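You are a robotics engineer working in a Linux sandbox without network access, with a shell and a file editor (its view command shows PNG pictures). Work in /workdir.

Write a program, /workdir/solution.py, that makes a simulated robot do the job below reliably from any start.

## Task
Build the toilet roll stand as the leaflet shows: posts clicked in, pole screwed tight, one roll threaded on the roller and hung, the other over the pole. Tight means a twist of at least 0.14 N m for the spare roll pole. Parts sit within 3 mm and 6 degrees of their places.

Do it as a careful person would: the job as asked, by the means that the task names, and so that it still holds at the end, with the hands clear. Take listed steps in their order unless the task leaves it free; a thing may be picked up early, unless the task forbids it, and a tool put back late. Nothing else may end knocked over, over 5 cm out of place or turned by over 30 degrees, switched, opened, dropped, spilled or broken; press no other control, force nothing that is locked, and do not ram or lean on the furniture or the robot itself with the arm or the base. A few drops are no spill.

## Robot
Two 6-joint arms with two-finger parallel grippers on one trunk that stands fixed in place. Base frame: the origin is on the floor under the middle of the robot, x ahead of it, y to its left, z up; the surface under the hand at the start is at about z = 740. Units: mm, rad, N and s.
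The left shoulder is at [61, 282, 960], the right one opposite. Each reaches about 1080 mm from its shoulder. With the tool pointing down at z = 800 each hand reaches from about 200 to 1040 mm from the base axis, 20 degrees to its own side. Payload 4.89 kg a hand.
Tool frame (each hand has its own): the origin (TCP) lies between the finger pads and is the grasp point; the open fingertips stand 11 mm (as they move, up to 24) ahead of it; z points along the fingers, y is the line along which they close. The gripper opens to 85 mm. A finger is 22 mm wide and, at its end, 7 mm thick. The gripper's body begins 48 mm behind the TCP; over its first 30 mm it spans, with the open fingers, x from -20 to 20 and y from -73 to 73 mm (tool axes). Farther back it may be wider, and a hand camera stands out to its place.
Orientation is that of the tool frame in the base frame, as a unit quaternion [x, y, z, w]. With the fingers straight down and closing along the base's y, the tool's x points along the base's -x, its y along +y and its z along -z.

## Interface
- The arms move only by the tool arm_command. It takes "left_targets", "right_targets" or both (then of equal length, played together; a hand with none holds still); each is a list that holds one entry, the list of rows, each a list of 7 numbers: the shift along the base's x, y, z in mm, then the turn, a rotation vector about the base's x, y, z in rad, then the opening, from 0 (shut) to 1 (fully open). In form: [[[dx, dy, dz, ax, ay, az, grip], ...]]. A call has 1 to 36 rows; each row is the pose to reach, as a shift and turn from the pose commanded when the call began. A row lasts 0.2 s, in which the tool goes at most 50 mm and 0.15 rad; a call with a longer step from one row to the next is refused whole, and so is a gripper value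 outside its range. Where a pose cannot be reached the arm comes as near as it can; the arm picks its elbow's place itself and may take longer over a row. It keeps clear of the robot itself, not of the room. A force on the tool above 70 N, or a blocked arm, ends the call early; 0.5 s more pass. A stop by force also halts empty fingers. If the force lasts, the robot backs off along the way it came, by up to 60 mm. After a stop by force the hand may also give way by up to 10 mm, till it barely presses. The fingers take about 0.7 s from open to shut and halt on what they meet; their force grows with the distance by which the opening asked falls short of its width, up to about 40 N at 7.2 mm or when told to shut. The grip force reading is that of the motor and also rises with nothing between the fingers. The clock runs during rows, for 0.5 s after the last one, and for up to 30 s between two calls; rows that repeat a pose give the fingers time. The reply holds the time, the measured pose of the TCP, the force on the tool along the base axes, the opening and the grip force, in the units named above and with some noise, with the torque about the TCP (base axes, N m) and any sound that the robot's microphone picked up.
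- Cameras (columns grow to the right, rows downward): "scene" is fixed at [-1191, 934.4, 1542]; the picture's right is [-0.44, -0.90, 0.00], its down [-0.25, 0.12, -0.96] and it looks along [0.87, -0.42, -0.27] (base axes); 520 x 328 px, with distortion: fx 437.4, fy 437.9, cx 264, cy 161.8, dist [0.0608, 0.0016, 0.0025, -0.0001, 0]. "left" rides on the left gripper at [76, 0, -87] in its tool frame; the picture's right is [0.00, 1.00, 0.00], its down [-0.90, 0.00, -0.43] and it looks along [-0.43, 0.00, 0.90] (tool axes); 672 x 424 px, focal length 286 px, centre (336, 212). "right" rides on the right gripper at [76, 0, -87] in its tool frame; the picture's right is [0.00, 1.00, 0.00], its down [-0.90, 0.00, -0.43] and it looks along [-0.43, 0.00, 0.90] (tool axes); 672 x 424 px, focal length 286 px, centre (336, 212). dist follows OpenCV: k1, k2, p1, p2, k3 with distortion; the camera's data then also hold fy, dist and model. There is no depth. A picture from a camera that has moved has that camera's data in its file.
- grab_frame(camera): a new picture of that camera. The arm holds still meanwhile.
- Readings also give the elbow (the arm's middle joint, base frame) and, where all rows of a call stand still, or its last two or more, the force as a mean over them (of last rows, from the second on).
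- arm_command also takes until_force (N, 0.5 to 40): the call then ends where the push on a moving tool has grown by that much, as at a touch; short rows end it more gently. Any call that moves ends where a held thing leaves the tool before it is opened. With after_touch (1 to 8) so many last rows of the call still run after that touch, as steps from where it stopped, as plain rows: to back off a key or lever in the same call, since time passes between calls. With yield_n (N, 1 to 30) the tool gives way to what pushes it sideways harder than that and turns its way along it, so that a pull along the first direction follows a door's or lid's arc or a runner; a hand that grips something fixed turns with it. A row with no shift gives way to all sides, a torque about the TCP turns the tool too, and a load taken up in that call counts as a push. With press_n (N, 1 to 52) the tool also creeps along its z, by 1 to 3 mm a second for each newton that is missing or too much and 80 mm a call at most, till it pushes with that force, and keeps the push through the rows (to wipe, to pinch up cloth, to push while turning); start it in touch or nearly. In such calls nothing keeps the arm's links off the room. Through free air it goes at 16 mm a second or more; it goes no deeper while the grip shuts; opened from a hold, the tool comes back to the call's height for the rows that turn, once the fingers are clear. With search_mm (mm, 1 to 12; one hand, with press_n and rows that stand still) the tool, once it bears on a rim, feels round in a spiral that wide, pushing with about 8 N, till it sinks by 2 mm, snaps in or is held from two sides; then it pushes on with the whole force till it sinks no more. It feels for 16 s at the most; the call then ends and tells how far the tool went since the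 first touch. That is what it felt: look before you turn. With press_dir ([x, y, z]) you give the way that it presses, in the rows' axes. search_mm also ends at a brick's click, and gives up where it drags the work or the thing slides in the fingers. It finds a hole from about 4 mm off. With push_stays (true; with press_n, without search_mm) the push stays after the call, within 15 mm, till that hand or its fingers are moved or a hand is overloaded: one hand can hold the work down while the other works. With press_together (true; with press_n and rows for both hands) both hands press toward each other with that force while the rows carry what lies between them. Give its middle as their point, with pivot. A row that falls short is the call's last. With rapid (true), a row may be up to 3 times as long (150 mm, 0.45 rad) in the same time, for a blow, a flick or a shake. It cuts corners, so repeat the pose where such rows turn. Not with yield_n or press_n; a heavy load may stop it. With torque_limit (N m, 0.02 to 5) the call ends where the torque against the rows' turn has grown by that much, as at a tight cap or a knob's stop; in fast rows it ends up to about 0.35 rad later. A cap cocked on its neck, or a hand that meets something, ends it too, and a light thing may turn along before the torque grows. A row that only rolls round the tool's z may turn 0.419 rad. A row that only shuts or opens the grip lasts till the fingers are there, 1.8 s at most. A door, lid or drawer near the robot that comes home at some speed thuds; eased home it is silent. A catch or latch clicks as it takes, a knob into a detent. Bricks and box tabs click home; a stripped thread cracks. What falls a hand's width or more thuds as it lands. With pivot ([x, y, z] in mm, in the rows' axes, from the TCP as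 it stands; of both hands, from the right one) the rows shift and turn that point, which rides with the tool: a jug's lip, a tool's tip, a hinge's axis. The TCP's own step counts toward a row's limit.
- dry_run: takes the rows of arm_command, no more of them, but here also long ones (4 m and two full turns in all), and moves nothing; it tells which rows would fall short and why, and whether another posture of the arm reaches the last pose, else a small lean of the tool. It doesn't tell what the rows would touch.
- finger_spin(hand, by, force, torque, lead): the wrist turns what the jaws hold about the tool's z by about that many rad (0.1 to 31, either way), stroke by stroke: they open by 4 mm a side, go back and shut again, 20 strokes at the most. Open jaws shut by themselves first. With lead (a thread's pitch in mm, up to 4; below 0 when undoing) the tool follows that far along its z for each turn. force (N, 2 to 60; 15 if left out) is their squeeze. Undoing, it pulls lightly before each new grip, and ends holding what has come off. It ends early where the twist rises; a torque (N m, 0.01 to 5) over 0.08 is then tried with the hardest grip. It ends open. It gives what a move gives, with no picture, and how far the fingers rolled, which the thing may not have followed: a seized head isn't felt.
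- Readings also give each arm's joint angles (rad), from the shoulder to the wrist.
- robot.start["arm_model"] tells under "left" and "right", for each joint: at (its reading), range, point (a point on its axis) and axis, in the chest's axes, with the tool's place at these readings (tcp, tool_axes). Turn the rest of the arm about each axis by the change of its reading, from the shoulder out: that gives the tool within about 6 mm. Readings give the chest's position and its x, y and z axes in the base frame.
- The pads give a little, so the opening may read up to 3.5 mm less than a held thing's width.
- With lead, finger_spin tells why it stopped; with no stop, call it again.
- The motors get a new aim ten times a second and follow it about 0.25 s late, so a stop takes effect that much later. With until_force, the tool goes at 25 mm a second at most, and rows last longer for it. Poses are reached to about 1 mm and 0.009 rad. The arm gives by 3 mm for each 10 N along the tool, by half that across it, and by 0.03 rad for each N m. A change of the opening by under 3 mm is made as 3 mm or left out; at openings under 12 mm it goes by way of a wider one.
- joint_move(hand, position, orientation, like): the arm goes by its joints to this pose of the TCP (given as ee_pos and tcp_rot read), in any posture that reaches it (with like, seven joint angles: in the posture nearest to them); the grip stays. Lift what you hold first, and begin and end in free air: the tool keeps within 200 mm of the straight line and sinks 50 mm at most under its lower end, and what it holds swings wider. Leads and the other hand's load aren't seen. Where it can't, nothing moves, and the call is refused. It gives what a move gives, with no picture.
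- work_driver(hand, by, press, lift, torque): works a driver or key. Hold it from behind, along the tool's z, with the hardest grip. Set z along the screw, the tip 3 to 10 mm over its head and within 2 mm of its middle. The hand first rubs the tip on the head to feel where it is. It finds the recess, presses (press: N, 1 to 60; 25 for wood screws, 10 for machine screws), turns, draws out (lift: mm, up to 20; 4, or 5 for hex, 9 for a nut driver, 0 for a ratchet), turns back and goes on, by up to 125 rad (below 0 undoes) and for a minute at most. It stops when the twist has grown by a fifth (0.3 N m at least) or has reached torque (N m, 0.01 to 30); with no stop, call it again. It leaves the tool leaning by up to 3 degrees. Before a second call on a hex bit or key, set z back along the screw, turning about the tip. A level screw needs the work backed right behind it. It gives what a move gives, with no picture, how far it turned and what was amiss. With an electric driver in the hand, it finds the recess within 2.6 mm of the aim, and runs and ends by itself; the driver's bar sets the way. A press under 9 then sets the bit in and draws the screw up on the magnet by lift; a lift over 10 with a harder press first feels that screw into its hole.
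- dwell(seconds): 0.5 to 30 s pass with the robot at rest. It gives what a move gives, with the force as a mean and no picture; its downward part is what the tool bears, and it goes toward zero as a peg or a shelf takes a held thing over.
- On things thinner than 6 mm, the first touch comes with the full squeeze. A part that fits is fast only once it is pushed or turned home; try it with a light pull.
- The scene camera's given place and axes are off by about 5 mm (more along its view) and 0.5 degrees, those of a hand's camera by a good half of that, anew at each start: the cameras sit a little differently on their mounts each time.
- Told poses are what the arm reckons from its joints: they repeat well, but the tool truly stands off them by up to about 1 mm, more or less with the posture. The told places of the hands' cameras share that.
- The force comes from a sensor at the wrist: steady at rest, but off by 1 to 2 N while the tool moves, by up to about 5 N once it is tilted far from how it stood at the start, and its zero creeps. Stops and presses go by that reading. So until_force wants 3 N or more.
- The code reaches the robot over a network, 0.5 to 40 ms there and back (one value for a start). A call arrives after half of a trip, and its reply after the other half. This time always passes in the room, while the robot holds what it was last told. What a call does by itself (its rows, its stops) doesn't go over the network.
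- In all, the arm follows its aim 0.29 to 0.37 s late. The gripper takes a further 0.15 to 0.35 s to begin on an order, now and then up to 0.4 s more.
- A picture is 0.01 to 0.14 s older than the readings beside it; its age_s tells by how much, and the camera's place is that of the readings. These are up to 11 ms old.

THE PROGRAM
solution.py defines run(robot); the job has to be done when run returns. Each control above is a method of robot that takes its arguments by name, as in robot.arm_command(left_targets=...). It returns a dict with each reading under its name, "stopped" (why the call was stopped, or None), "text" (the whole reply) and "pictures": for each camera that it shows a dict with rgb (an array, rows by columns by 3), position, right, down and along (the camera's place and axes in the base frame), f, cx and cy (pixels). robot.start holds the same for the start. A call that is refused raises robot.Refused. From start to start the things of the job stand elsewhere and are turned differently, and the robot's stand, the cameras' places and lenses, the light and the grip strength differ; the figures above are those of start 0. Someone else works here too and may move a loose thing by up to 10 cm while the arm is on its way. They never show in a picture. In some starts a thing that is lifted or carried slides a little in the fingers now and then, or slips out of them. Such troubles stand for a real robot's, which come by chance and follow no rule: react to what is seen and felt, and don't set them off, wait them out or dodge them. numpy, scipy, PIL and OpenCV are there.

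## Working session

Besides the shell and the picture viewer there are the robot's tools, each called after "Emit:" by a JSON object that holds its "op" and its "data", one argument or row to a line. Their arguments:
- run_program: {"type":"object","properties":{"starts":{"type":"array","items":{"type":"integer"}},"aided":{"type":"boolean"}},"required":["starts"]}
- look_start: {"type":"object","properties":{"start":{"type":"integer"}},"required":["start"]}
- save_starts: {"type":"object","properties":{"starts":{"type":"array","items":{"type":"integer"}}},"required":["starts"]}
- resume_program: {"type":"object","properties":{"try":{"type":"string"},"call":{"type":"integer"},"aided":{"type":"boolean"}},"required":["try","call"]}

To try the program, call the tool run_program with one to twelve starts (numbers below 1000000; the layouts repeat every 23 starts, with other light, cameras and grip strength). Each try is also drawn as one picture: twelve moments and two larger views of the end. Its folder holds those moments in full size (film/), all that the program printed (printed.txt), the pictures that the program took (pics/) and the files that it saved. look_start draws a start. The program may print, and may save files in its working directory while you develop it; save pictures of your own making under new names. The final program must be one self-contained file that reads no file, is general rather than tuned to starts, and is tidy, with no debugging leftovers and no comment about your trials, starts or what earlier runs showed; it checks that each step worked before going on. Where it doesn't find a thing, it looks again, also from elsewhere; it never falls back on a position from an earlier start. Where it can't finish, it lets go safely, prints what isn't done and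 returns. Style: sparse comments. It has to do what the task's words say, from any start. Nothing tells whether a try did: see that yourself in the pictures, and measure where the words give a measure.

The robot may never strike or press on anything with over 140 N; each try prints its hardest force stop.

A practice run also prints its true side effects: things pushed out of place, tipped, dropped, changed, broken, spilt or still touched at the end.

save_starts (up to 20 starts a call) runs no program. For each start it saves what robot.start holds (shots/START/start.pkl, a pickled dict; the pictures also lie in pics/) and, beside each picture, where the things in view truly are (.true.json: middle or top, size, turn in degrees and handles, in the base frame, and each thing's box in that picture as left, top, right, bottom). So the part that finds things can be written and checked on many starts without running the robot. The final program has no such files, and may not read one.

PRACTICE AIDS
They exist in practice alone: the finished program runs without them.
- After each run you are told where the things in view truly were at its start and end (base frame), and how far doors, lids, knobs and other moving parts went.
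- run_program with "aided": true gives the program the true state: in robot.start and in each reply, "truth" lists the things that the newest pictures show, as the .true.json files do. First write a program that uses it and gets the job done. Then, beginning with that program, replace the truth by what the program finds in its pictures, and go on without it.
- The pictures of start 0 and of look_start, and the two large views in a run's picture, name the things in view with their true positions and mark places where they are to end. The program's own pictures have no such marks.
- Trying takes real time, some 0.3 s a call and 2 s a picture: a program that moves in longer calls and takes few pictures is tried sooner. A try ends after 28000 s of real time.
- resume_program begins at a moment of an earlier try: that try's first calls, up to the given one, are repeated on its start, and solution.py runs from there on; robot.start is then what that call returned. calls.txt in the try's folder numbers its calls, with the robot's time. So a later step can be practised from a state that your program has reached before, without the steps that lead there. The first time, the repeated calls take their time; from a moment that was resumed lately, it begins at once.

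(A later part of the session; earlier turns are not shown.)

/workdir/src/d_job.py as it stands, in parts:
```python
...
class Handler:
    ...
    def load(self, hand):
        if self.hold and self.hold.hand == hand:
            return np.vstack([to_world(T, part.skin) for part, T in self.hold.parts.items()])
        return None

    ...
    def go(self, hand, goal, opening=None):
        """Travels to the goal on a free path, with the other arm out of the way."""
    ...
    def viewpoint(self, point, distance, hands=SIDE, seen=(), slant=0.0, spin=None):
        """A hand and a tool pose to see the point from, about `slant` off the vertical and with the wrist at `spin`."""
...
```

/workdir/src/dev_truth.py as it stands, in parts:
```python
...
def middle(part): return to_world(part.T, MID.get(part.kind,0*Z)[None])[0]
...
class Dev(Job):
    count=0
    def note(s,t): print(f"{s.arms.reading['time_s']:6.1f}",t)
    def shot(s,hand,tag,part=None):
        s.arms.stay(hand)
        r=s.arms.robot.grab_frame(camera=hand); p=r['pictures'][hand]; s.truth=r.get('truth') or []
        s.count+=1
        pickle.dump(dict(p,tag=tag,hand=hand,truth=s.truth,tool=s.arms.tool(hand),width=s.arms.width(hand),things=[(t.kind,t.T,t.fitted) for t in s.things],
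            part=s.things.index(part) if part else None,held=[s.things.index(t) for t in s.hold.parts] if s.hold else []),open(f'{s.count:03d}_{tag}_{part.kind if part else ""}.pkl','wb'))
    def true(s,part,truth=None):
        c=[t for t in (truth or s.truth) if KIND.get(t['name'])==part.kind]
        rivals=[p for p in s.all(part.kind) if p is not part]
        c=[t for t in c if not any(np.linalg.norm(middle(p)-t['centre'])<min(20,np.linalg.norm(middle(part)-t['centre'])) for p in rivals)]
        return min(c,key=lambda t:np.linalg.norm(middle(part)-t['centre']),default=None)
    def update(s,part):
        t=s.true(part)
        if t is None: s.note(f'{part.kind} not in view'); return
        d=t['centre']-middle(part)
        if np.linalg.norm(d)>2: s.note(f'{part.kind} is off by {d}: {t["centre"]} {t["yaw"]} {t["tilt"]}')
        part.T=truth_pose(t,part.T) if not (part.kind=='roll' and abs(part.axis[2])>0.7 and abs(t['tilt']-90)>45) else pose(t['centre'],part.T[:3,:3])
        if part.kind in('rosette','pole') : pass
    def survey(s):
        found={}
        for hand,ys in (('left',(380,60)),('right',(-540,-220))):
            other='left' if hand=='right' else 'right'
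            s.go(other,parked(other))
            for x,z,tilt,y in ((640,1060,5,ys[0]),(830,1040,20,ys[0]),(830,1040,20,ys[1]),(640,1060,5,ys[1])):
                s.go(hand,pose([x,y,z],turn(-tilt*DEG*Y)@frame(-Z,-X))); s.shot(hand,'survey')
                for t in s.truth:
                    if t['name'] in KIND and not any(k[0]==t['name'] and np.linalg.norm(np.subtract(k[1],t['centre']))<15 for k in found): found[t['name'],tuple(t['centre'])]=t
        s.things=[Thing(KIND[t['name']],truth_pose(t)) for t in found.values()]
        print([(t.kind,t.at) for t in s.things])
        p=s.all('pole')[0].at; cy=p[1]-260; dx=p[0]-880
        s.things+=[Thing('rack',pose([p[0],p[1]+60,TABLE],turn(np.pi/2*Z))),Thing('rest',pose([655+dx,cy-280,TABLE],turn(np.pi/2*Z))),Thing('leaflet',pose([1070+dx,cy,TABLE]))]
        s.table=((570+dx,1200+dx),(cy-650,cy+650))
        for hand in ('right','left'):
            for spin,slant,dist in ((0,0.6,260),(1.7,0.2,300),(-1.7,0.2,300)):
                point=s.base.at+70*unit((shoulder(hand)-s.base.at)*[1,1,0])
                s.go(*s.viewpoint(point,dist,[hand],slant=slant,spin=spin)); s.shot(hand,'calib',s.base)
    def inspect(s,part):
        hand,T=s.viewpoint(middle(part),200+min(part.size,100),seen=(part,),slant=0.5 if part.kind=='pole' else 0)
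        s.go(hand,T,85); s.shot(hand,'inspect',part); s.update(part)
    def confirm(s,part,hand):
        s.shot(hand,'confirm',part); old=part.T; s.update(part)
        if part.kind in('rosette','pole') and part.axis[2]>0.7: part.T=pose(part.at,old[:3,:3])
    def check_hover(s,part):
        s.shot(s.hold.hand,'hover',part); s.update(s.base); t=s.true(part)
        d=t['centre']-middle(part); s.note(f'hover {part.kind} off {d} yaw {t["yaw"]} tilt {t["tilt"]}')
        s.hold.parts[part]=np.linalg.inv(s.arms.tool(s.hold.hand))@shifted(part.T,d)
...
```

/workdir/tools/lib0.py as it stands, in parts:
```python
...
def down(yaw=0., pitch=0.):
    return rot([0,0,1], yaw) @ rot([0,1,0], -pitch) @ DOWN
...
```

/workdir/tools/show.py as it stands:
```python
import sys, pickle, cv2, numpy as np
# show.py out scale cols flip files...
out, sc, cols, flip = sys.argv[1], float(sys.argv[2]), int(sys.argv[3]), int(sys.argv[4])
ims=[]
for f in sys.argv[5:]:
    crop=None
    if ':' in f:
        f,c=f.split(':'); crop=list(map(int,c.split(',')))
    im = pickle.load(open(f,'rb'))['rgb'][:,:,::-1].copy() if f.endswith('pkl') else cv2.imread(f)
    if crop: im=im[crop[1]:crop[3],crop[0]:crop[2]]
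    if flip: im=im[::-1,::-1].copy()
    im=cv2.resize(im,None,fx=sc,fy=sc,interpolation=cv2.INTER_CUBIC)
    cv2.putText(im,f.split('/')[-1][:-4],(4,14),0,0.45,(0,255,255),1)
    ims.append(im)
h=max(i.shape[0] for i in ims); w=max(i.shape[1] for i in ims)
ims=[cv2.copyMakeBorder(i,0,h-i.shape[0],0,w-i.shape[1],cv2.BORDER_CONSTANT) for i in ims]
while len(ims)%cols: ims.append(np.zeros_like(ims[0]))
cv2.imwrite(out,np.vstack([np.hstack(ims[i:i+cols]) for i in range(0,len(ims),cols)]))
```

View /workdir/v/a.png

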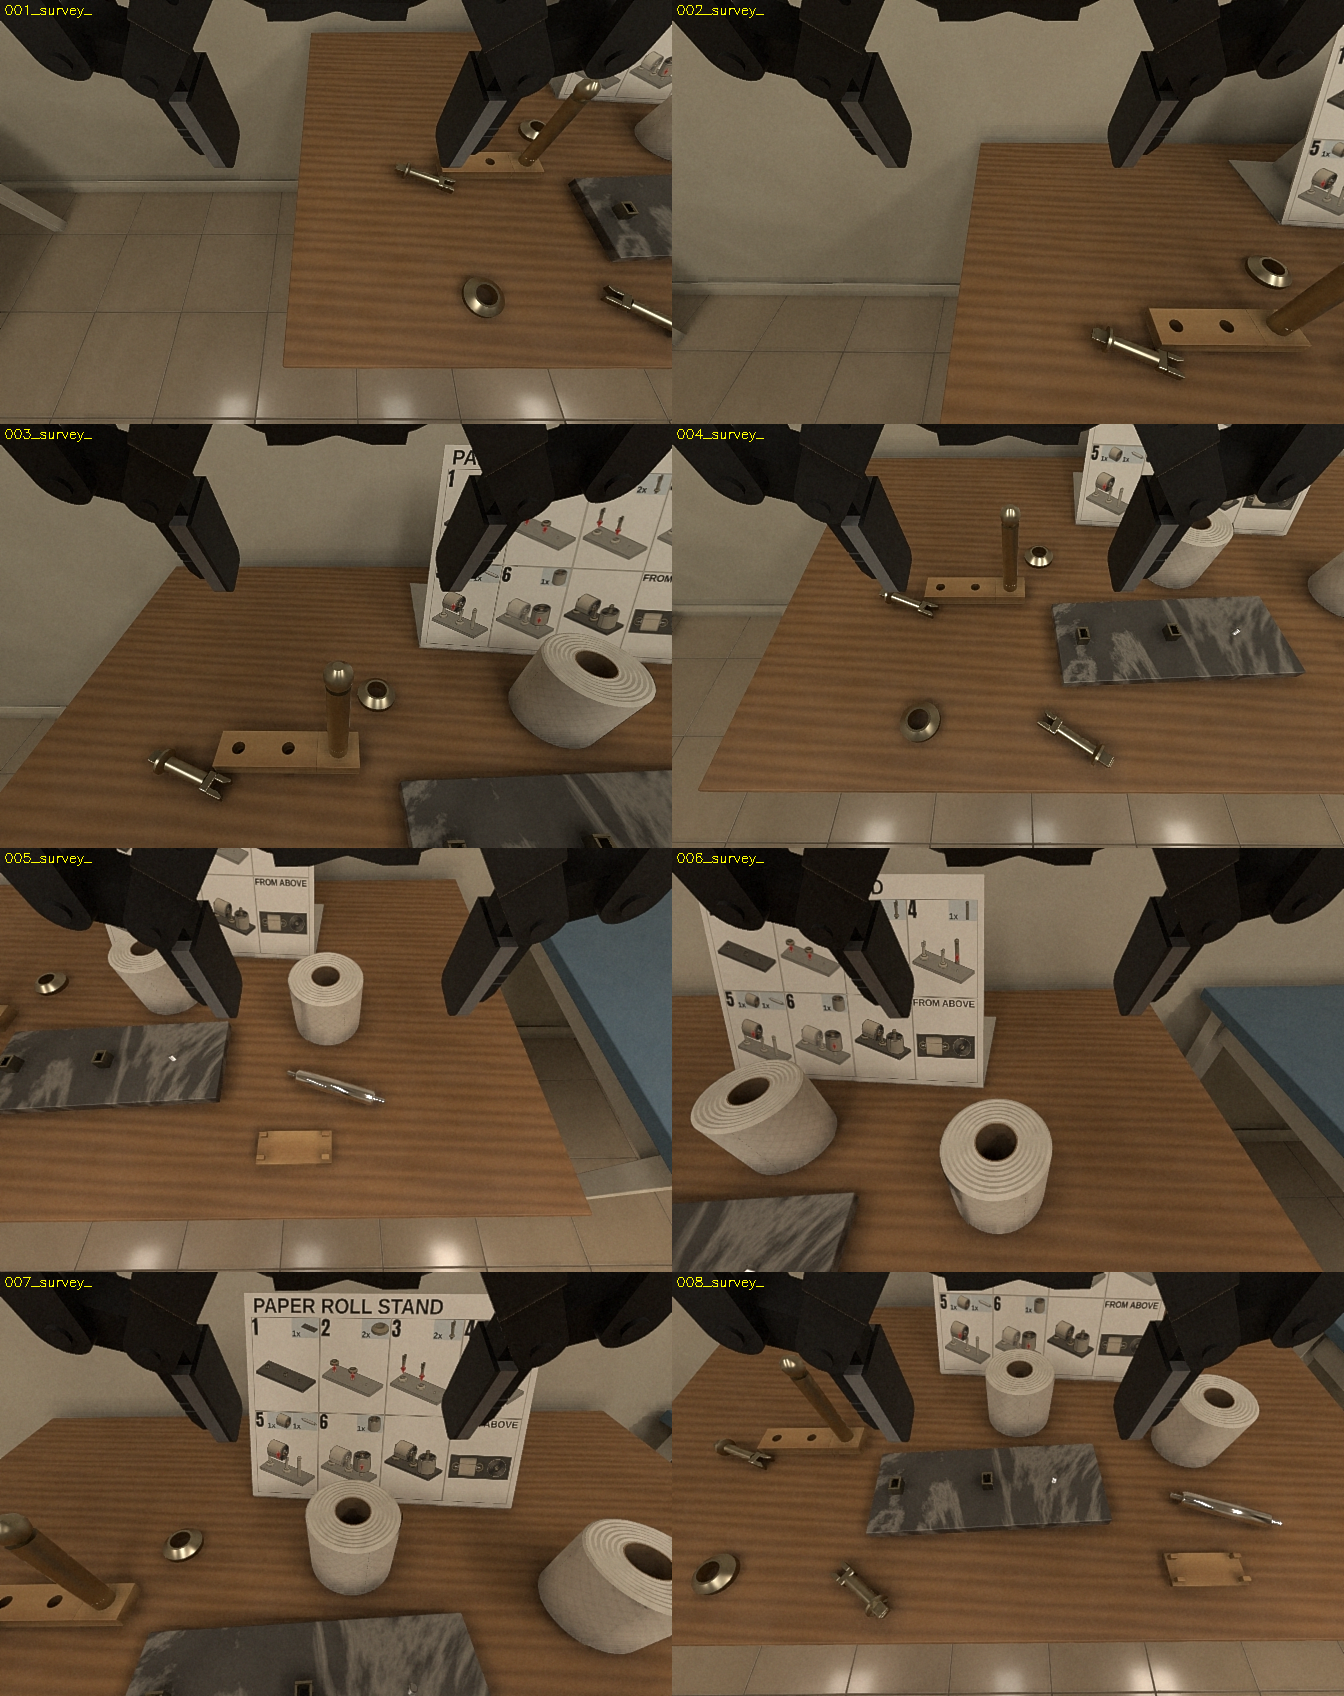

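```bash
cd /workdir && python - <<'E'
import re
s=open('src/dev_truth.py').read()
s=s.replace('''def note(s,t): print(f"{s.arms.reading['time_s']:6.1f}",t)''','''def note(s,t):
        with open('log.txt','a') as f: print(f"{s.arms.reading['time_s']:6.1f}",t,file=f)
        if 'SETBACK' in str(t): print(f"{s.arms.reading['time_s']:.0f}",t[8:60])''')
s=s.replace("        print([(t.kind,t.at) for t in s.things])\n","        s.note([(t.kind,t.at) for t in s.things])\n")
s=s.replace("d=t['centre']-middle(part); s.note(f'hover","\n        if t is None: return\n        d=t['centre']-middle(part); s.note(f'hover")
s=s.replace("s.go(hand,T,85); s.shot(hand,'inspect',part); s.update(part)","""s.go(hand,T,85); s.shot(hand,'inspect',part); s.update(part)
        t=s.true(part)
        if t and ((part.kind=='rosette' and t['tilt']>20) or (part.kind=='pole' and t['tilt']>20)): 
            for sl in (0.5,0.8): s.go(*s.viewpoint(np.array(t['centre'],float),250,seen=(part,),slant=sl)); s.shot(hand,'odd',part)
            raise RuntimeError(f'odd {t}')""")
open('src/dev_truth.py','w').write(s)
E
cat src/a_geom.py src/b_arms.py src/d_job.py src/dev_truth.py > solution.py; python -c "import solution"; python - <<'E'
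import pickle
p=pickle.load(open('/workdir/runs/014_start9/052_hover_roller.pkl','rb'))
print({k:v for k,v in p.items() if k not in('rgb','things','truth')}); print(p['truth'])
E
```

```text
{'position': array([ 787.7, -267.5,  983.6]), 'right': array([-0.9987, -0.0516,  0.0047]), 'down': array([-0.0381,  0.7927,  0.6085]), 'along': array([-0.0351,  0.6075, -0.7936]), 'f': 286.5, 'cx': 336.0, 'cy': 212.0, 'age_s': 0.036, 'tag': 'hover', 'hand': 'right', 'tool': array([[ 4.94295285e-02, -9.98640068e-01, -1.65751712e-02,
         7.82500000e+02],
       [-9.76801160e-01, -5.17974101e-02,  2.07789611e-01,
        -1.74800000e+02],
       [-2.08365582e-01,  5.91970401e-03, -9.78033098e-01,
         9.13300000e+02],
       [ 0.00000000e+00,  0.00000000e+00,  0.00000000e+00,
         1.00000000e+00]]), 'width': 22.7, 'part': 3, 'held': [3, 5]}
[{'name': 'stand base', 'centre': [783.0, -187.0, 759.0], 'size': [350.0, 140.0, 38.0], 'yaw': -87.0, 'tilt': 0, 'foot_top_z': [740.0, 778.0]}, {'name': 'post rosette', 'centre': [776.0, -49.0, 768.0], 'size': [54.0, 54.0, 16.0], 'yaw': -116.0, 'tilt': 0, 'foot_top_z': [760.0, 776.0]}, {'name': 'post rosette', 'centre': [782.0, -186.0, 768.0], 'size': [54.0, 54.0, 16.0], 'yaw': 19.0, 'tilt': 0, 'foot_top_z': [760.0, 776.0]}, {'name': 'stand roller', 'centre': [780.0, -117.0, 894.0], 'size': [152.0, 23.0, 23.0], 'yaw': -87.0, 'tilt': 1, 'foot_top_z': [883.0, 906.0]}, {'name': 'fresh toilet roll', 'centre': [945.0, -237.0, 791.0], 'size': [110.0, 110.0, 102.0], 'yaw': -76.0, 'tilt': 0, 'foot_top_z': [740.0, 842.0]}, {'name': 'fresh toilet roll', 'centre': [779.0, -109.0, 885.0], 'size': [110.0, 110.0, 102.0], 'yaw': -178.0, 'tilt': 90, 'foot_top_z': [811.0, 959.0]}, {'name': 'cradle post', 'centre': [777.0, -49.0, 813.0], 'size': [30.0, 30.0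, 102.0], 'yaw': 91.0, 'tilt': 0, 'foot_top_z': [762.0, 864.0]}, {'name': 'cradle post', 'centre': [783.0, -185.0, 813.0], 'size': [30.0, 30.0, 102.0], 'yaw': 93.0, 'tilt': 0, 'foot_top_z': [762.0, 864.0]}, {'name': 'spare roll pole', 'centre': [788.0, -287.0, 837.0], 'size': [27.0, 27.0, 154.0], 'yaw': -176.0, 'tilt': 0, 'foot_top_z': [760.0, 914.0]}, {'name': 'leaflet', 'centre': [1141.0, -295.0, 873.0], 'size': [420.0, 193.0, 265.0], 'yaw': -95.0, 'tilt': 0, 'foot_top_z': [740.0, 1005.0]}]
```

Emit:
{"op": "run_program", "data": {
  "starts": [23,27,28,29,30,31,35,37,38,40,44,45],
  "aided": true
}}

```text
start 23: the program ran to its end; ended at 335 s after 223 calls; force stops 0; side effects: stand post is still touched; picture: runs/015_start23/film.png
truly, at the start (base frame, mm): stand base middle [823.0, 8.0, 759.0], turned -177.0 degrees; post rosette middle [647.0, 145.0, 748.0], turned 154.0 degrees; post rosette middle [774.0, 226.0, 748.0], turned -152.0 degrees; stand roller middle [709.0, -207.0, 751.0], turned -62.0 degrees; fresh toilet roll middle [898.0, -418.0, 791.0], turned 166.0 degrees; fresh toilet roll middle [904.0, -606.0, 791.0], turned -78.0 degrees; cradle post middle [965.0, 223.0, 751.0], turned -100.0 degrees; cradle post middle [978.0, 366.0, 751.0], turned -133.0 degrees; spare roll pole middle [880.0, 160.0, 837.0], turned -90.0 degrees
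truly, at the end (base frame, mm): stand base middle [823.0, 8.0, 759.0], turned -177.0 degrees; post rosette middle [961.0, 15.0, 768.0], turned -147.0 degrees; post rosette middle [825.0, 8.0, 768.0], turned 46.0 degrees; stand roller middle [709.0, -207.0, 751.0], turned -62.0 degrees; fresh toilet roll middle [898.0, -418.0, 791.0], turned 166.0 degrees; fresh toilet roll middle [904.0, -606.0, 791.0], turned -78.0 degrees; cradle post middle [825.0, 9.0, 842.0], turned -5.0 degrees; cradle post middle [961.0, 14.0, 813.0], turned -177.0 degrees; spare roll pole middle [880.0, 160.0, 837.0], turned -90.0 degrees; leaflet middle [1169.0, 11.0, 873.0], turned -79.0 degrees
286 the post slipped out of the fingers
333 the post does not enter its socket
FAILED holding

start 27: the program ran to its end; ended at 715 s after 363 calls; force stops 0; side effects: none; picture: runs/015_start27/film.png
truly, at the start (base frame, mm): stand base middle [790.0, 0.0, 759.0], turned -90.0 degrees; post rosette middle [646.0, 208.0, 748.0], turned 73.0 degrees; post rosette middle [751.0, 375.0, 748.0], turned -115.0 degrees; stand roller middle [645.0, -97.0, 751.0], turned 116.0 degrees; fresh toilet roll middle [795.0, -277.0, 791.0], turned -85.0 degrees; fresh toilet roll middle [954.0, -124.0, 791.0], turned 4.0 degrees; cradle post middle [756.0, 280.0, 751.0], turned -26.0 degrees; cradle post middle [947.0, 58.0, 751.0], turned 60.0 degrees; spare roll pole middle [880.0, 260.0, 837.0], turned -90.0 degrees
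truly, at the end (base frame, mm): stand base middle [790.0, 0.0, 759.0], turned -90.0 degrees; post rosette middle [790.0, 139.0, 768.0], turned -17.0 degrees; post rosette middle [790.0, 2.0, 768.0], turned 155.0 degrees; stand roller middle [790.0, 69.0, 850.0], turned -90.0 degrees; fresh toilet roll middle [789.0, 70.0, 841.0], turned -180.0 degrees; fresh toilet roll middle [790.0, -99.0, 811.0], turned -55.0 degrees; cradle post middle [790.0, 138.0, 813.0], turned -90.0 degrees; cradle post middle [790.0, 2.0, 813.0], turned -90.0 degrees; spare roll pole middle [790.0, -100.0, 837.0], turned -178.0 degrees
DONE 715.5

start 28: the program ran to its end; ended at 696 s after 350 calls; force stops 0; side effects: none; picture: runs/015_start28/film.png
truly, at the start (base frame, mm): stand base middle [797.0, -8.0, 759.0], turned 164.0 degrees; post rosette middle [761.0, 303.0, 748.0], turned 178.0 degrees; post rosette middle [967.0, 235.0, 748.0], turned 91.0 degrees; stand roller middle [609.0, -266.0, 751.0], turned 98.0 degrees; fresh toilet roll middle [812.0, -248.0, 791.0], turned 81.0 degrees; fresh toilet roll middle [914.0, -404.0, 791.0], turned -33.0 degrees; cradle post middle [745.0, 190.0, 751.0], turned -90.0 degrees; cradle post middle [1054.0, 309.0, 751.0], turned 91.0 degrees; spare roll pole middle [880.0, 260.0, 837.0], turned -90.0 degrees
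truly, at the end (base frame, mm): stand base middle [798.0, -9.0, 759.0], turned 164.0 degrees; post rosette middle [800.0, -9.0, 768.0], turned -84.0 degrees; stand roller middle [864.0, -27.0, 850.0], turned 164.0 degrees; fresh toilet roll middle [865.0, -27.0, 841.0], turned -106.0 degrees; fresh toilet roll middle [702.0, 19.0, 811.0], turned -172.0 degrees; cradle post middle [800.0, -9.0, 813.0], turned 165.0 degrees; spare roll pole middle [702.0, 19.0, 837.0], turned 129.0 degrees
DONE 696.5

start 29: the program ran to its end; ended at 254 s after 162 calls; force stops 0; side effects: stand post is still touched; picture: runs/015_start29/film.png
truly, at the start (base frame, mm): stand base middle [928.0, -106.0, 759.0], turned -96.0 degrees; post rosette middle [725.0, 230.0, 748.0], turned -119.0 degrees; post rosette middle [951.0, 298.0, 748.0], turned -103.0 degrees; stand roller middle [602.0, -407.0, 751.0], turned -77.0 degrees; fresh toilet roll middle [721.0, -169.0, 791.0], turned -105.0 degrees; fresh toilet roll middle [848.0, -443.0, 791.0], turned -125.0 degrees; cradle post middle [740.0, 99.0, 751.0], turned -152.0 degrees; cradle post middle [772.0, -22.0, 751.0], turned -134.0 degrees; spare roll pole middle [880.0, 160.0, 837.0], turned -90.0 degrees
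truly, at the end (base frame, mm): stand base middle [908.0, -106.0, 759.0], turned -96.0 degrees; post rosette middle [922.0, 32.0, 768.0], turned -6.0 degrees; post rosette middle [909.0, -104.0, 768.0], turned -155.0 degrees; stand roller middle [602.0, -407.0, 751.0], turned -77.0 degrees; fresh toilet roll middle [721.0, -169.0, 791.0], turned -105.0 degrees; fresh toilet roll middle [848.0, -443.0, 791.0], turned -125.0 degrees; cradle post middle [922.0, 32.0, 838.0], turned 90.0 degrees; cradle post middle [772.0, -22.0, 751.0], turned -134.0 degrees; spare roll pole middle [880.0, 160.0, 837.0], turned -90.0 degrees; leaflet middle [1182.0, -34.0, 873.0], turned -81.0 degrees
252 the post does not enter its socket
FAILED holding

start 30: the program ran to its end; ended at 694 s after 366 calls; force stops 0; side effects: none; picture: runs/015_start30/film.png
truly, at the start (base frame, mm): stand base middle [788.0, -62.0, 759.0], turned 0.0 degrees; post rosette middle [615.0, 69.0, 748.0], turned 137.0 degrees; post rosette middle [782.0, 327.0, 748.0], turned 99.0 degrees; stand roller middle [681.0, -189.0, 751.0], turned 4.0 degrees; fresh toilet roll middle [754.0, -368.0, 791.0], turned 90.0 degrees; fresh toilet roll middle [889.0, -274.0, 791.0], turned -96.0 degrees; cradle post middle [705.0, 224.0, 751.0], turned -57.0 degrees; cradle post middle [1067.0, 284.0, 751.0], turned -92.0 degrees; spare roll pole middle [880.0, 160.0, 837.0], turned -90.0 degrees
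truly, at the end (base frame, mm): stand base middle [765.0, -63.0, 759.0], turned 0.0 degrees; post rosette middle [763.0, -62.0, 768.0], turned 137.0 degrees; post rosette middle [625.0, -62.0, 768.0], turned 100.0 degrees; stand roller middle [665.0, -287.0, 785.0], turned -6.0 degrees; fresh toilet roll middle [681.0, -290.0, 794.0], turned 84.0 degrees; fresh toilet roll middle [889.0, -274.0, 791.0], turned -96.0 degrees; cradle post middle [763.0, -63.0, 813.0], turned -180.0 degrees; cradle post middle [627.0, -62.0, 813.0], turned 179.0 degrees; spare roll pole middle [865.0, -63.0, 837.0], turned -87.0 degrees
506 the fingers missed the roll
686 no way to push the roll
689 no way to push the roll
691 no way to push the roll
692 no way to push the roll
FAILED no way to push the roll

start 31: the program ran to its end; ended at 408 s after 256 calls; force stops 0; side effects: stand post is still touched; picture: runs/015_start31/film.png
truly, at the start (base frame, mm): stand base middle [754.0, -16.0, 759.0], turned -90.0 degrees; post rosette middle [903.0, -16.0, 748.0], turned 108.0 degrees; post rosette middle [713.0, 309.0, 748.0], turned 95.0 degrees; stand roller middle [810.0, -318.0, 751.0], turned 154.0 degrees; fresh toilet roll middle [955.0, -177.0, 791.0], turned 162.0 degrees; fresh toilet roll middle [838.0, -463.0, 791.0], turned 147.0 degrees; cradle post middle [723.0, 418.0, 751.0], turned -166.0 degrees; cradle post middle [958.0, 306.0, 751.0], turned -176.0 degrees; spare roll pole middle [880.0, 260.0, 837.0], turned -90.0 degrees
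truly, at the end (base frame, mm): stand base middle [754.0, -16.0, 759.0], turned -90.0 degrees; post rosette middle [754.0, -14.0, 768.0], turned -133.0 degrees; post rosette middle [754.0, 122.0, 768.0], turned 9.0 degrees; stand roller middle [810.0, -318.0, 751.0], turned 154.0 degrees; fresh toilet roll middle [955.0, -177.0, 791.0], turned 162.0 degrees; fresh toilet roll middle [838.0, -463.0, 791.0], turned 147.0 degrees; cradle post middle [754.0, 122.0, 813.0], turned -90.0 degrees; cradle post middle [754.0, -14.0, 841.0], turned 90.0 degrees; spare roll pole middle [880.0, 260.0, 837.0], turned -91.0 degrees; leaflet middle [1160.0, -46.0, 873.0], turned -88.0 degrees
310 the post slipped out of the fingers
406 the post does not enter its socket
FAILED holding

start 35: the program ran to its end; ended at 719 s after 375 calls; force stops 0; side effects: none; picture: runs/015_start35/film.png
truly, at the start (base frame, mm): stand base middle [834.0, -138.0, 759.0], turned -8.0 degrees; post rosette middle [640.0, 239.0, 748.0], turned -50.0 degrees; post rosette middle [850.0, 143.0, 748.0], turned 180.0 degrees; stand roller middle [615.0, -328.0, 751.0], turned 123.0 degrees; fresh toilet roll middle [760.0, -330.0, 791.0], turned -114.0 degrees; fresh toilet roll middle [938.0, -374.0, 791.0], turned -147.0 degrees; cradle post middle [748.0, 298.0, 751.0], turned 173.0 degrees; cradle post middle [709.0, 38.0, 751.0], turned -48.0 degrees; spare roll pole middle [880.0, 260.0, 837.0], turned -90.0 degrees
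truly, at the end (base frame, mm): stand base middle [795.0, -133.0, 759.0], turned -8.0 degrees; post rosette middle [793.0, -132.0, 768.0], turned -163.0 degrees; post rosette middle [658.0, -113.0, 768.0], turned 167.0 degrees; stand roller middle [726.0, -123.0, 850.0], turned 172.0 degrees; fresh toilet roll middle [726.0, -123.0, 841.0], turned -97.0 degrees; fresh toilet roll middle [894.0, -146.0, 811.0], turned -110.0 degrees; cradle post middle [659.0, -113.0, 813.0], turned 169.0 degrees; cradle post middle [793.0, -133.0, 813.0], turned 172.0 degrees; spare roll pole middle [894.0, -147.0, 837.0], turned -141.0 degrees
171 the rosette slipped out of the fingers
530 the roll slipped out of the fingers
DONE 719.0

start 37: the program ran to its end; ended at 740 s after 376 calls; force stops 0; side effects: none; picture: runs/015_start37/film.png
truly, at the start (base frame, mm): stand base middle [897.0, -114.0, 759.0], turned -90.0 degrees; post rosette middle [892.0, 404.0, 748.0], turned -89.0 degrees; post rosette middle [861.0, 273.0, 748.0], turned -119.0 degrees; stand roller middle [771.0, -217.0, 751.0], turned -107.0 degrees; fresh toilet roll middle [874.0, -378.0, 791.0], turned -79.0 degrees; fresh toilet roll middle [1128.0, -450.0, 791.0], turned 152.0 degrees; cradle post middle [761.0, 317.0, 751.0], turned -45.0 degrees; cradle post middle [819.0, 125.0, 751.0], turned 150.0 degrees; spare roll pole middle [980.0, 160.0, 837.0], turned -90.0 degrees
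truly, at the end (base frame, mm): stand base middle [897.0, -114.0, 759.0], turned -90.0 degrees; post rosette middle [897.0, 24.0, 768.0], turned -164.0 degrees; post rosette middle [897.0, -112.0, 768.0], turned -180.0 degrees; stand roller middle [897.0, -46.0, 850.0], turned -90.0 degrees; fresh toilet roll middle [896.0, -43.0, 841.0], turned -179.0 degrees; fresh toilet roll middle [897.0, -213.0, 811.0], turned -167.0 degrees; cradle post middle [897.0, -112.0, 813.0], turned -89.0 degrees; cradle post middle [898.0, 24.0, 813.0], turned -90.0 degrees; spare roll pole middle [896.0, -214.0, 837.0], turned -132.0 degrees
DONE 739.8

start 38: the program ran to its end; ended at 669 s after 361 calls; force stops 0; side effects: none; picture: runs/015_start38/film.png
truly, at the start (base frame, mm): stand base middle [774.0, -27.0, 759.0], turned 1.0 degrees; post rosette middle [1003.0, 235.0, 748.0], turned -131.0 degrees; post rosette middle [794.0, 255.0, 748.0], turned -121.0 degrees; stand roller middle [696.0, -229.0, 751.0], turned 88.0 degrees; fresh toilet roll middle [886.0, -206.0, 791.0], turned -70.0 degrees; fresh toilet roll middle [1019.0, -368.0, 791.0], turned 75.0 degrees; cradle post middle [680.0, 300.0, 751.0], turned 1.0 degrees; cradle post middle [655.0, 119.0, 751.0], turned -11.0 degrees; spare roll pole middle [880.0, 160.0, 837.0], turned -90.0 degrees
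truly, at the end (base frame, mm): stand base middle [745.0, -26.0, 759.0], turned 1.0 degrees; post rosette middle [607.0, -28.0, 768.0], turned 79.0 degrees; post rosette middle [743.0, -26.0, 768.0], turned -120.0 degrees; stand roller middle [673.0, -27.0, 850.0], turned 1.0 degrees; fresh toilet roll middle [675.0, -26.0, 841.0], turned 91.0 degrees; fresh toilet roll middle [846.0, -24.0, 811.0], turned 67.0 degrees; cradle post middle [743.0, -26.0, 813.0], turned -179.0 degrees; cradle post middle [607.0, -29.0, 813.0], turned -179.0 degrees; spare roll pole middle [845.0, -24.0, 837.0], turned -87.0 degrees
DONE 668.7

start 40: the program ran to its end; ended at 680 s after 369 calls; force stops 0; side effects: none; picture: runs/015_start40/film.png
truly, at the start (base frame, mm): stand base middle [843.0, 29.0, 759.0], turned 12.0 degrees; post rosette middle [793.0, 336.0, 748.0], turned -125.0 degrees; post rosette middle [685.0, 359.0, 748.0], turned -74.0 degrees; stand roller middle [817.0, -206.0, 751.0], turned 84.0 degrees; fresh toilet roll middle [849.0, -411.0, 791.0], turned 23.0 degrees; fresh toilet roll middle [959.0, -187.0, 791.0], turned -14.0 degrees; cradle post middle [721.0, 189.0, 751.0], turned 75.0 degrees; cradle post middle [610.0, 147.0, 751.0], turned 108.0 degrees; spare roll pole middle [880.0, 260.0, 837.0], turned -90.0 degrees
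truly, at the end (base frame, mm): stand base middle [749.0, 11.0, 759.0], turned 12.0 degrees; post rosette middle [748.0, 11.0, 768.0], turned -122.0 degrees; post rosette middle [614.0, -18.0, 768.0], turned -62.0 degrees; stand roller middle [679.0, -4.0, 850.0], turned -168.0 degrees; fresh toilet roll middle [681.0, -4.0, 841.0], turned 102.0 degrees; fresh toilet roll middle [846.0, 33.0, 811.0], turned 6.0 degrees; cradle post middle [747.0, 11.0, 813.0], turned -167.0 degrees; cradle post middle [614.0, -18.0, 813.0], turned -167.0 degrees; spare roll pole middle [847.0, 32.0, 837.0], turned -75.0 degrees
122 the rosette slipped out of the fingers
210 the post slipped out of the fingers
521 the roller slipped out of the fingers
DONE 679.8

start 44: the program ran to its end; ended at 752 s after 379 calls; force stops 0; side effects: none; picture: runs/015_start44/film.png
truly, at the start (base frame, mm): stand base middle [860.0, -142.0, 759.0], turned 71.0 degrees; post rosette middle [643.0, -81.0, 748.0], turned 102.0 degrees; post rosette middle [638.0, 75.0, 748.0], turned -126.0 degrees; stand roller middle [629.0, -318.0, 752.0], turned -134.0 degrees; fresh toilet roll middle [868.0, -402.0, 791.0], turned -88.0 degrees; fresh toilet roll middle [803.0, -662.0, 791.0], turned 165.0 degrees; cradle post middle [982.0, 92.0, 751.0], turned -13.0 degrees; cradle post middle [769.0, 192.0, 751.0], turned 103.0 degrees; spare roll pole middle [880.0, 110.0, 837.0], turned -90.0 degrees
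truly, at the end (base frame, mm): stand base middle [818.0, -129.0, 759.0], turned 71.0 degrees; post rosette middle [817.0, -130.0, 768.0], turned 174.0 degrees; post rosette middle [773.0, -260.0, 768.0], turned -62.0 degrees; stand roller middle [797.0, -194.0, 850.0], turned -109.0 degrees; fresh toilet roll middle [850.0, -33.0, 811.0], turned -29.0 degrees; fresh toilet roll middle [796.0, -196.0, 841.0], turned -18.0 degrees; cradle post middle [773.0, -260.0, 813.0], turned -112.0 degrees; cradle post middle [818.0, -131.0, 813.0], turned 71.0 degrees; spare roll pole middle [851.0, -35.0, 837.0], turned -14.0 degrees
DONE 752.2

start 45: the program ran to its end; ended at 753 s after 390 calls; force stops 0; side effects: none; picture: runs/015_start45/film.png
truly, at the start (base frame, mm): stand base middle [764.0, 46.0, 759.0], turned -92.0 degrees; post rosette middle [608.0, 301.0, 748.0], turned -111.0 degrees; post rosette middle [733.0, 402.0, 748.0], turned 175.0 degrees; stand roller middle [656.0, -280.0, 759.0], turned -90.0 degrees; fresh toilet roll middle [930.0, -419.0, 791.0], turned 0.0 degrees; fresh toilet roll middle [925.0, -218.0, 791.0], turned 76.0 degrees; cradle post middle [725.0, 275.0, 751.0], turned -9.0 degrees; cradle post middle [913.0, 112.0, 751.0], turned 47.0 degrees; spare roll pole middle [880.0, 260.0, 837.0], turned -90.0 degrees
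truly, at the end (base frame, mm): stand base middle [764.0, 46.0, 759.0], turned -92.0 degrees; post rosette middle [769.0, 184.0, 768.0], turned 157.0 degrees; post rosette middle [764.0, 48.0, 768.0], turned 80.0 degrees; stand roller middle [766.0, 114.0, 850.0], turned -92.0 degrees; fresh toilet roll middle [761.0, -54.0, 811.0], turned 9.0 degrees; fresh toilet roll middle [767.0, 117.0, 841.0], turned -2.0 degrees; cradle post middle [769.0, 184.0, 813.0], turned -94.0 degrees; cradle post middle [764.0, 48.0, 813.0], turned -91.0 degrees; spare roll pole middle [761.0, -54.0, 837.0], turned 176.0 degrees
566 the roller slipped out of the fingers
568 the right arm was stopped: stopped in row 2 (right h
DONE 752.6
```

```bash
cd /workdir && for s in 23 29 31; do echo == $s; grep -n -A100 "PICK post" runs/015_start$s/log.txt | cut -c1-170 | grep -v "press\|touch" | uniq -f2 | head -42; done
```

```text
== 23
15: 168.7 PICK post [978.  366.  751.3] left tilt 44/52 tw 0 -> [960.8  15.2 813. ]
16- 180.0    width 16.1 for 16.0
17- 193.7 hover post off [-0.5 -0.2  0.7] yaw -177.0 tilt 0
18- 199.2    lowered post 1.3
19- 203.1    released post ([961.0, 14.0, 814.0], -177.0, 0) model [960.9  14.2 814.3]
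23: 229.6 PICK post [965.  223.  751.3] left tilt 25/25 tw 15 -> [792.5 432.5 751.3]
24- 241.6    width 16.1 for 16.0
25- 254.1    lowered post 0.9
26- 258.0    released post ([793.0, 432.0, 751.0], 150.0, 96) model [792.6 432.3 752.2]
27: 263.3 PICK post [793.  432.  751.3] left tilt 51/45 tw 0 -> [825.    8.1 813. ]
28- 277.9    width 16.1 for 16.0
29- 285.9 STOP stopped in row 22 (left hand): the held thing left the tool; the commanded pose is now the measured one
30- 285.9 SETBACK the post slipped out of the fingers
31- 291.2 post is off by [-90.7  71.1 -99.9]: [721.0, 178.0, 752.0] -78.0 96
32: 291.2 PICK post [721.  178.  751.3] left tilt 44/52 tw 0 -> [825.    8.1 813. ]
33- 308.4    width 16.1 for 16.0
34- 316.3 hover post off [0.3 0.5 0.2] yaw -5.0 tilt 168
35- 319.6    lowered post 16.7
36- 322.5 hover post off [ 0.4 -0.2 -0.2] yaw -5.0 tilt 168
37- 326.0    lowered post 16.6
38- 328.9 hover post off [-0.3 -0.1  0.1] yaw -5.0 tilt 168
39- 332.4    lowered post 16.7
40- 333.4 SETBACK the post does not enter its socket
== 29
12: 210.6 PICK post [740.   99.  751.3] left tilt 59/37 tw 0 -> [922.4  31.2 813. ]
13- 226.9    width 16.0 for 16.0
14- 232.1    in hand post slid [1.6 0.4 1.8] yaw 89.0 tilt 1 w 16.0
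15- 234.0 hover post off [-0.6  0.9 -2.4] yaw 90.0 tilt 1
16- 237.9    lowered post 13.0
17- 240.6 hover post off [-0.1 -0.8 -0.3] yaw 90.0 tilt 0
18- 244.4    lowered post 13.0
19- 247.4 hover post off [ 0.8  0.4 -0.9] yaw 89.0 tilt 0
20- 251.3    lowered post 12.9
21- 252.3 SETBACK the post does not enter its socket
== 31
12: 154.5 PICK post [723.  418.  751.3] left tilt 0/0 tw 0 -> [732.5 412.5 751.3]
13- 165.7    width 16.1 for 16.0
14- 177.0    lowered post -0.0
15- 180.8    released post ([733.0, 413.0, 751.0], 60.0, 96) model [732.9 412.7 751.3]
16: 188.3 PICK post [733.  413.  751.3] left tilt 51/45 tw 0 -> [754. 122. 813.]
17- 200.8    width 16.1 for 16.0
18- 207.6 hover post off [-0.4 -0.   0.2] yaw -90.0 tilt 1
19- 213.0    lowered post 1.2
20- 217.2    released post ([754.0, 122.0, 814.0], -90.0, 0) model [753.9 122.  814.2]
24: 249.4 PICK post [958.  306.  751.3] left tilt 0/0 tw -15 -> [732.5 292.5 751.3]
25- 265.6    width 16.1 for 16.0
26- 278.8    lowered post -0.4
27- 282.8    released post ([731.0, 292.0, 752.0], -119.0, 96) model [732.4 292.3 750.9]
28: 288.0 PICK post [731.  292.  751.3] right tilt 51/45 tw 0 -> [754. -14. 813.]
29- 307.9    width 16.1 for 16.0
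30- 310.5 STOP stopped in row 4 (right hand): the held thing left the tool; the commanded pose is now the measured one
31- 310.5 SETBACK the post slipped out of the fingers
32- 319.3 post is off by [ 40.2  -1.5 -52.6]: [701.0, 252.0, 752.0] 71.0 96
33: 319.3 PICK post [701.  252.  751.3] left tilt 0/0 tw 0 -> [732.5 292.5 751.3]
34- 332.4    width 16.1 for 16.0
35- 345.5    lowered post -0.2
36- 349.2    released post ([732.0, 292.0, 751.0], -120.0, 96) model [732.7 292.9 751.1]
37: 356.2 PICK post [732.  292.  751.3] right tilt 51/45 tw 0 -> [754. -14. 813.]
38- 375.3    width 16.1 for 16.0
39- 389.3 hover post off [-0.4 -1.1 -0.4] yaw 90.0 tilt 168
40- 392.7    lowered post 16.2
41- 395.5 hover post off [-0.1  0.5  0.5] yaw 90.0 tilt 168
42- 398.7    lowered post 16.8
43- 401.5 hover post off [-0.1 -0.2 -0.2] yaw 90.0 tilt 168
44- 404.8    lowered post 16.9
45- 405.9 SETBACK the post does not enter its socket
```

```bash
cd /workdir && grep -h "slid" runs/015_start*/log.txt | grep -v "roll slid \[ *-\?[0-2]\." | awk '{print $4,$5,$6,$7,$8,$9,$10,$11,$12,$13,$14,$15}' | uniq | head -40; echo; for s in 30 45; do echo == $s; grep -A100 "PICK roll " runs/015_start$s/log.txt | cut -c1-170 | uniq -f2 | head -40; done
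```

```text
rosette slid [1.2 0.2 2.2] yaw -147.0 tilt 2 w 52.0 
post slid [1.3 0.4 2. ] yaw 51.0 tilt 96 w 16.0
post slid [1.3 0.1 1.7] yaw 51.0 tilt 96 w 16.0 
post slid [ 1.4 -0.2 2. ] yaw -70.0 tilt 96 w
post slid [ 1.4 -0.3 1.9] yaw -65.0 tilt 96 w 16.0
post slid [1.3 1.2 3.1] yaw 111.0 tilt 96 w 15.9 
post slid [0.9 1.4 3.8] yaw -131.0 tilt 95 w 15.9 
post slid [0.9 1.4 3.2] yaw -131.0 tilt 95 w 15.9 
post slid [1.3 1.4 3.5] yaw -126.0 tilt 96 w 15.9 
post slid [0.3 0.9 3.9] yaw -127.0 tilt 96 w 15.9 
pole slid [ 0.9 -2. 0.7] yaw 126.0 tilt 2 w 26.5
post slid [1.6 0.4 1.8] yaw 89.0 tilt 1 w 16.0 
post slid [-0.6 -0.6 2.1] yaw -120.0 tilt 96 w 15.9 
roller slid [-1.4 0. -4.6] yaw 0.0 tilt 4 w 22.8 
post slid [ 2.4 -0.7 0.7] yaw 172.0 tilt 0 w 16.0
rosette slid [ 0.3 0. 24.9] yaw -133.0 tilt 0 w 48.7

== 30
 488.6 PICK roll [ 754. -368.  791.] right tilt 36/54 tw 0 -> [ 794.3 -525.7  794. ]
 505.5 SETBACK the fingers missed the roll
 512.0 roll is off by [ 12. -76.   0.]: [766.0, -444.0, 791.0] 93.0 0
 512.0 PICK roll [ 766. -444.  791.] right tilt 36/54 tw 0 -> [ 794.3 -525.7  794. ]
 527.0    width 36.0 for 37.5
 544.1    in hand roll slid [-0.2 -1.7  1.2] yaw 30.0 tilt 90 w 35.6
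 544.1    lowered roll 1.8
 544.1    in hand roll slid [-0.2 -1.7  1.2] yaw 30.0 tilt 90 w 35.6
 547.9    released roll ([793.0, -527.0, 795.0], 30.0, 90) model [ 794.1 -526.1  795.8]
 558.7 roll is off by [-1.3 -1.3  1. ]: [793.0, -527.0, 795.0] 30.0 90
 562.4 PICK roller [ 681.  -189.   751.5] right tilt 12/12 tw 0 -> [695. -63. 870.]
 573.3    width 22.8 for 23.0
 595.0 hover roller off [-1.4 -0.  -2. ] yaw 0.0 tilt 0
 596.2    in hand roll slid [ -1.3   1.1 -16.5] yaw 114.0 tilt 94 w 22.8
 598.1    in hand roller slid [-1.4  0.  -4.6] yaw 0.0 tilt 4 w 22.8
 598.1    in hand roll slid [ -1.9   1.6 -20.5] yaw 115.0 tilt 95 w 22.8
 598.1    lowered roller 3.3
 598.1 roller at 3.260405579716803
 598.1    in hand roller slid [-1.4  0.  -4.6] yaw 0.0 tilt 4 w 22.8
 598.1    in hand roll slid [ -1.9   1.6 -20.5] yaw 115.0 tilt 95 w 22.8
 603.0    released roller ([689.0, -63.0, 868.0], 0.0, 19) model [694.6 -63.1 873.3]
 603.0    released roll ([701.0, -64.0, 865.0], 22.0, 66) model [703.3 -63.7 865.6]
 608.5 roll is off by [-2.3 -1.  24. ]: [701.0, -64.0, 865.0] 22.0 66
 608.5 hung miss [-1.2  2.9  0. ]
 630.5 roll is off by [1.2 6.1 0. ]: [701.0, -55.0, 865.0] 27.0 66
 630.5 hung miss [ 2.  -3.9 -0. ]
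 657.5 roll is off by [ -2.  -12.1   0. ]: [701.0, -71.0, 865.0] 48.0 66
 657.5 hung miss [-7.3  6.6  0. ]
 686.0 roll is off by [ -12.7 -225.6  -71. ]: [681.0, -290.0, 794.0] 84.0 90
 686.0 hung miss [-9.8  1.   0. ]
 686.0 SETBACK no way to push the roll
 688.9 hung miss [-9.8  1.   0. ]
 688.9 SETBACK no way to push the roll
 690.6 hung miss [-9.8  1.   0. ]
 690.6 SETBACK no way to push the roll
 692.4 hung miss [-9.8  1.   0. ]
 692.4 SETBACK no way to push the roll
== 45
 500.9 PICK roll [ 925. -218.  791.] right tilt 36/54 tw 0 -> [ 824.3 -275.7  794. ]
 524.1    width 36.0 for 37.5
 536.3    lowered roll 0.2
 540.1    released roll ([822.0, -272.0, 795.0], -59.0, 90) model [ 824.5 -275.9  794.2]
 548.0 roll is off by [-2.3  3.7  1. ]: [822.0, -272.0, 795.0] -59.0 90
 551.8 PICK roller [ 656. -280.  759.] right tilt 40/40 tw 15 -> [ 756.1 -523.9  751.5]
 566.5 STOP stopped in row 4 (right hand): the held thing left the tool; the commanded pose is now the measured one
 566.5 SETBACK the roller slipped out of the fingers
 567.5 STOP stopped in row 2 (right hand): the held thing left the tool; the commanded pose is now the measured one
 567.5 SETBACK the right arm was stopped: stopped in row 2 (right hand): the held thing left the tool; the commanded pose is now the measured one
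 576.5 roller is off by [  7.8   1.7 -21.9]: [665.0, -278.0, 766.0] -77.0 38
 576.5 PICK roller [ 665. -278.  766.] right tilt 12/12 tw 0 -> [766.4 116.  870. ]
 591.1    width 22.8 for 23.0
 606.5    in hand roll slid [1.2 0.5 1.6] yaw -56.0 tilt 85 w 22.8
 609.2    in hand roll slid [1.  1.1 1.3] yaw -56.0 tilt 85 w 22.8
 613.1    in hand roll slid [1.9 0.2 1.4] yaw 1.0 tilt 85 w 22.8
 616.0 hover roller off [ 0.6  0.2 -0.7] yaw -92.0 tilt 39
 617.3    in hand roll slid [0.9 1.5 1.3] yaw 1.0 tilt 84 w 22.8
 619.0    lowered roller 0.4
 619.0 roller at 0.41907318851770015
 622.8    released roller ([766.0, 114.0, 850.0], -92.0, 38) model [766.4 116.5 870.4]
 622.8    released roll ([767.0, 125.0, 841.0], -2.0, 90) model [766.2 124.3 861.9]
 628.1 hung miss [-0.3 -9.1 -0. ]
 655.0 roll is off by [-0.7  2.1  0. ]: [766.0, 118.0, 841.0] -2.0 90
 655.0 hung miss [-0.1 -2.  -0. ]
 674.2 hung miss [-0.  -1.1 -0. ]
 682.5 PICK roll [ 930. -419.  791.] right tilt 0/0 tw 0 -> [760.5 -53.9 880. ]
 694.1    width 34.4 for 34.1
 703.4 hover roll off [ 0.5 -1.   0.6] yaw 12.0 tilt 1
 712.7    released roll ([761.0, -51.0, 811.0], 10.0, 0) model [761.3 -55.1 880.5]
 721.4 roll is off by [0.5 2.9 0. ]: [761.0, -51.0, 811.0] 10.0 0
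 721.4 spare miss [-0.5 -2.9  0. ]
 748.1 spare miss [-0.5  0.1  0. ]
```

```bash
cd /workdir
python tools/show.py v/a.png 1 3 1 runs/015_start{27,30,37}/*_confirm_rosette.pkl:112,0,560,300 runs/015_start{27,30,37}/*_hover_rosette.pkl:112,0,560,300; python -c "
import cv2; print(cv2.imread('/workdir/v/a.png').shape)"
```

```text
(1696, 1344, 3)Traceback (most recent call last):
  File "/workdir/tools/show.py", line 9, in <module>
    im = pickle.load(open(f,'rb'))['rgb'][:,:,::-1].copy() if f.endswith('pkl') else cv2.imread(f)
                     ~~~~^^^^^^^^
FileNotFoundError: [Errno 2] No such file or directory: 'runs/015_start27/*_confirm_rosette.pkl'
```

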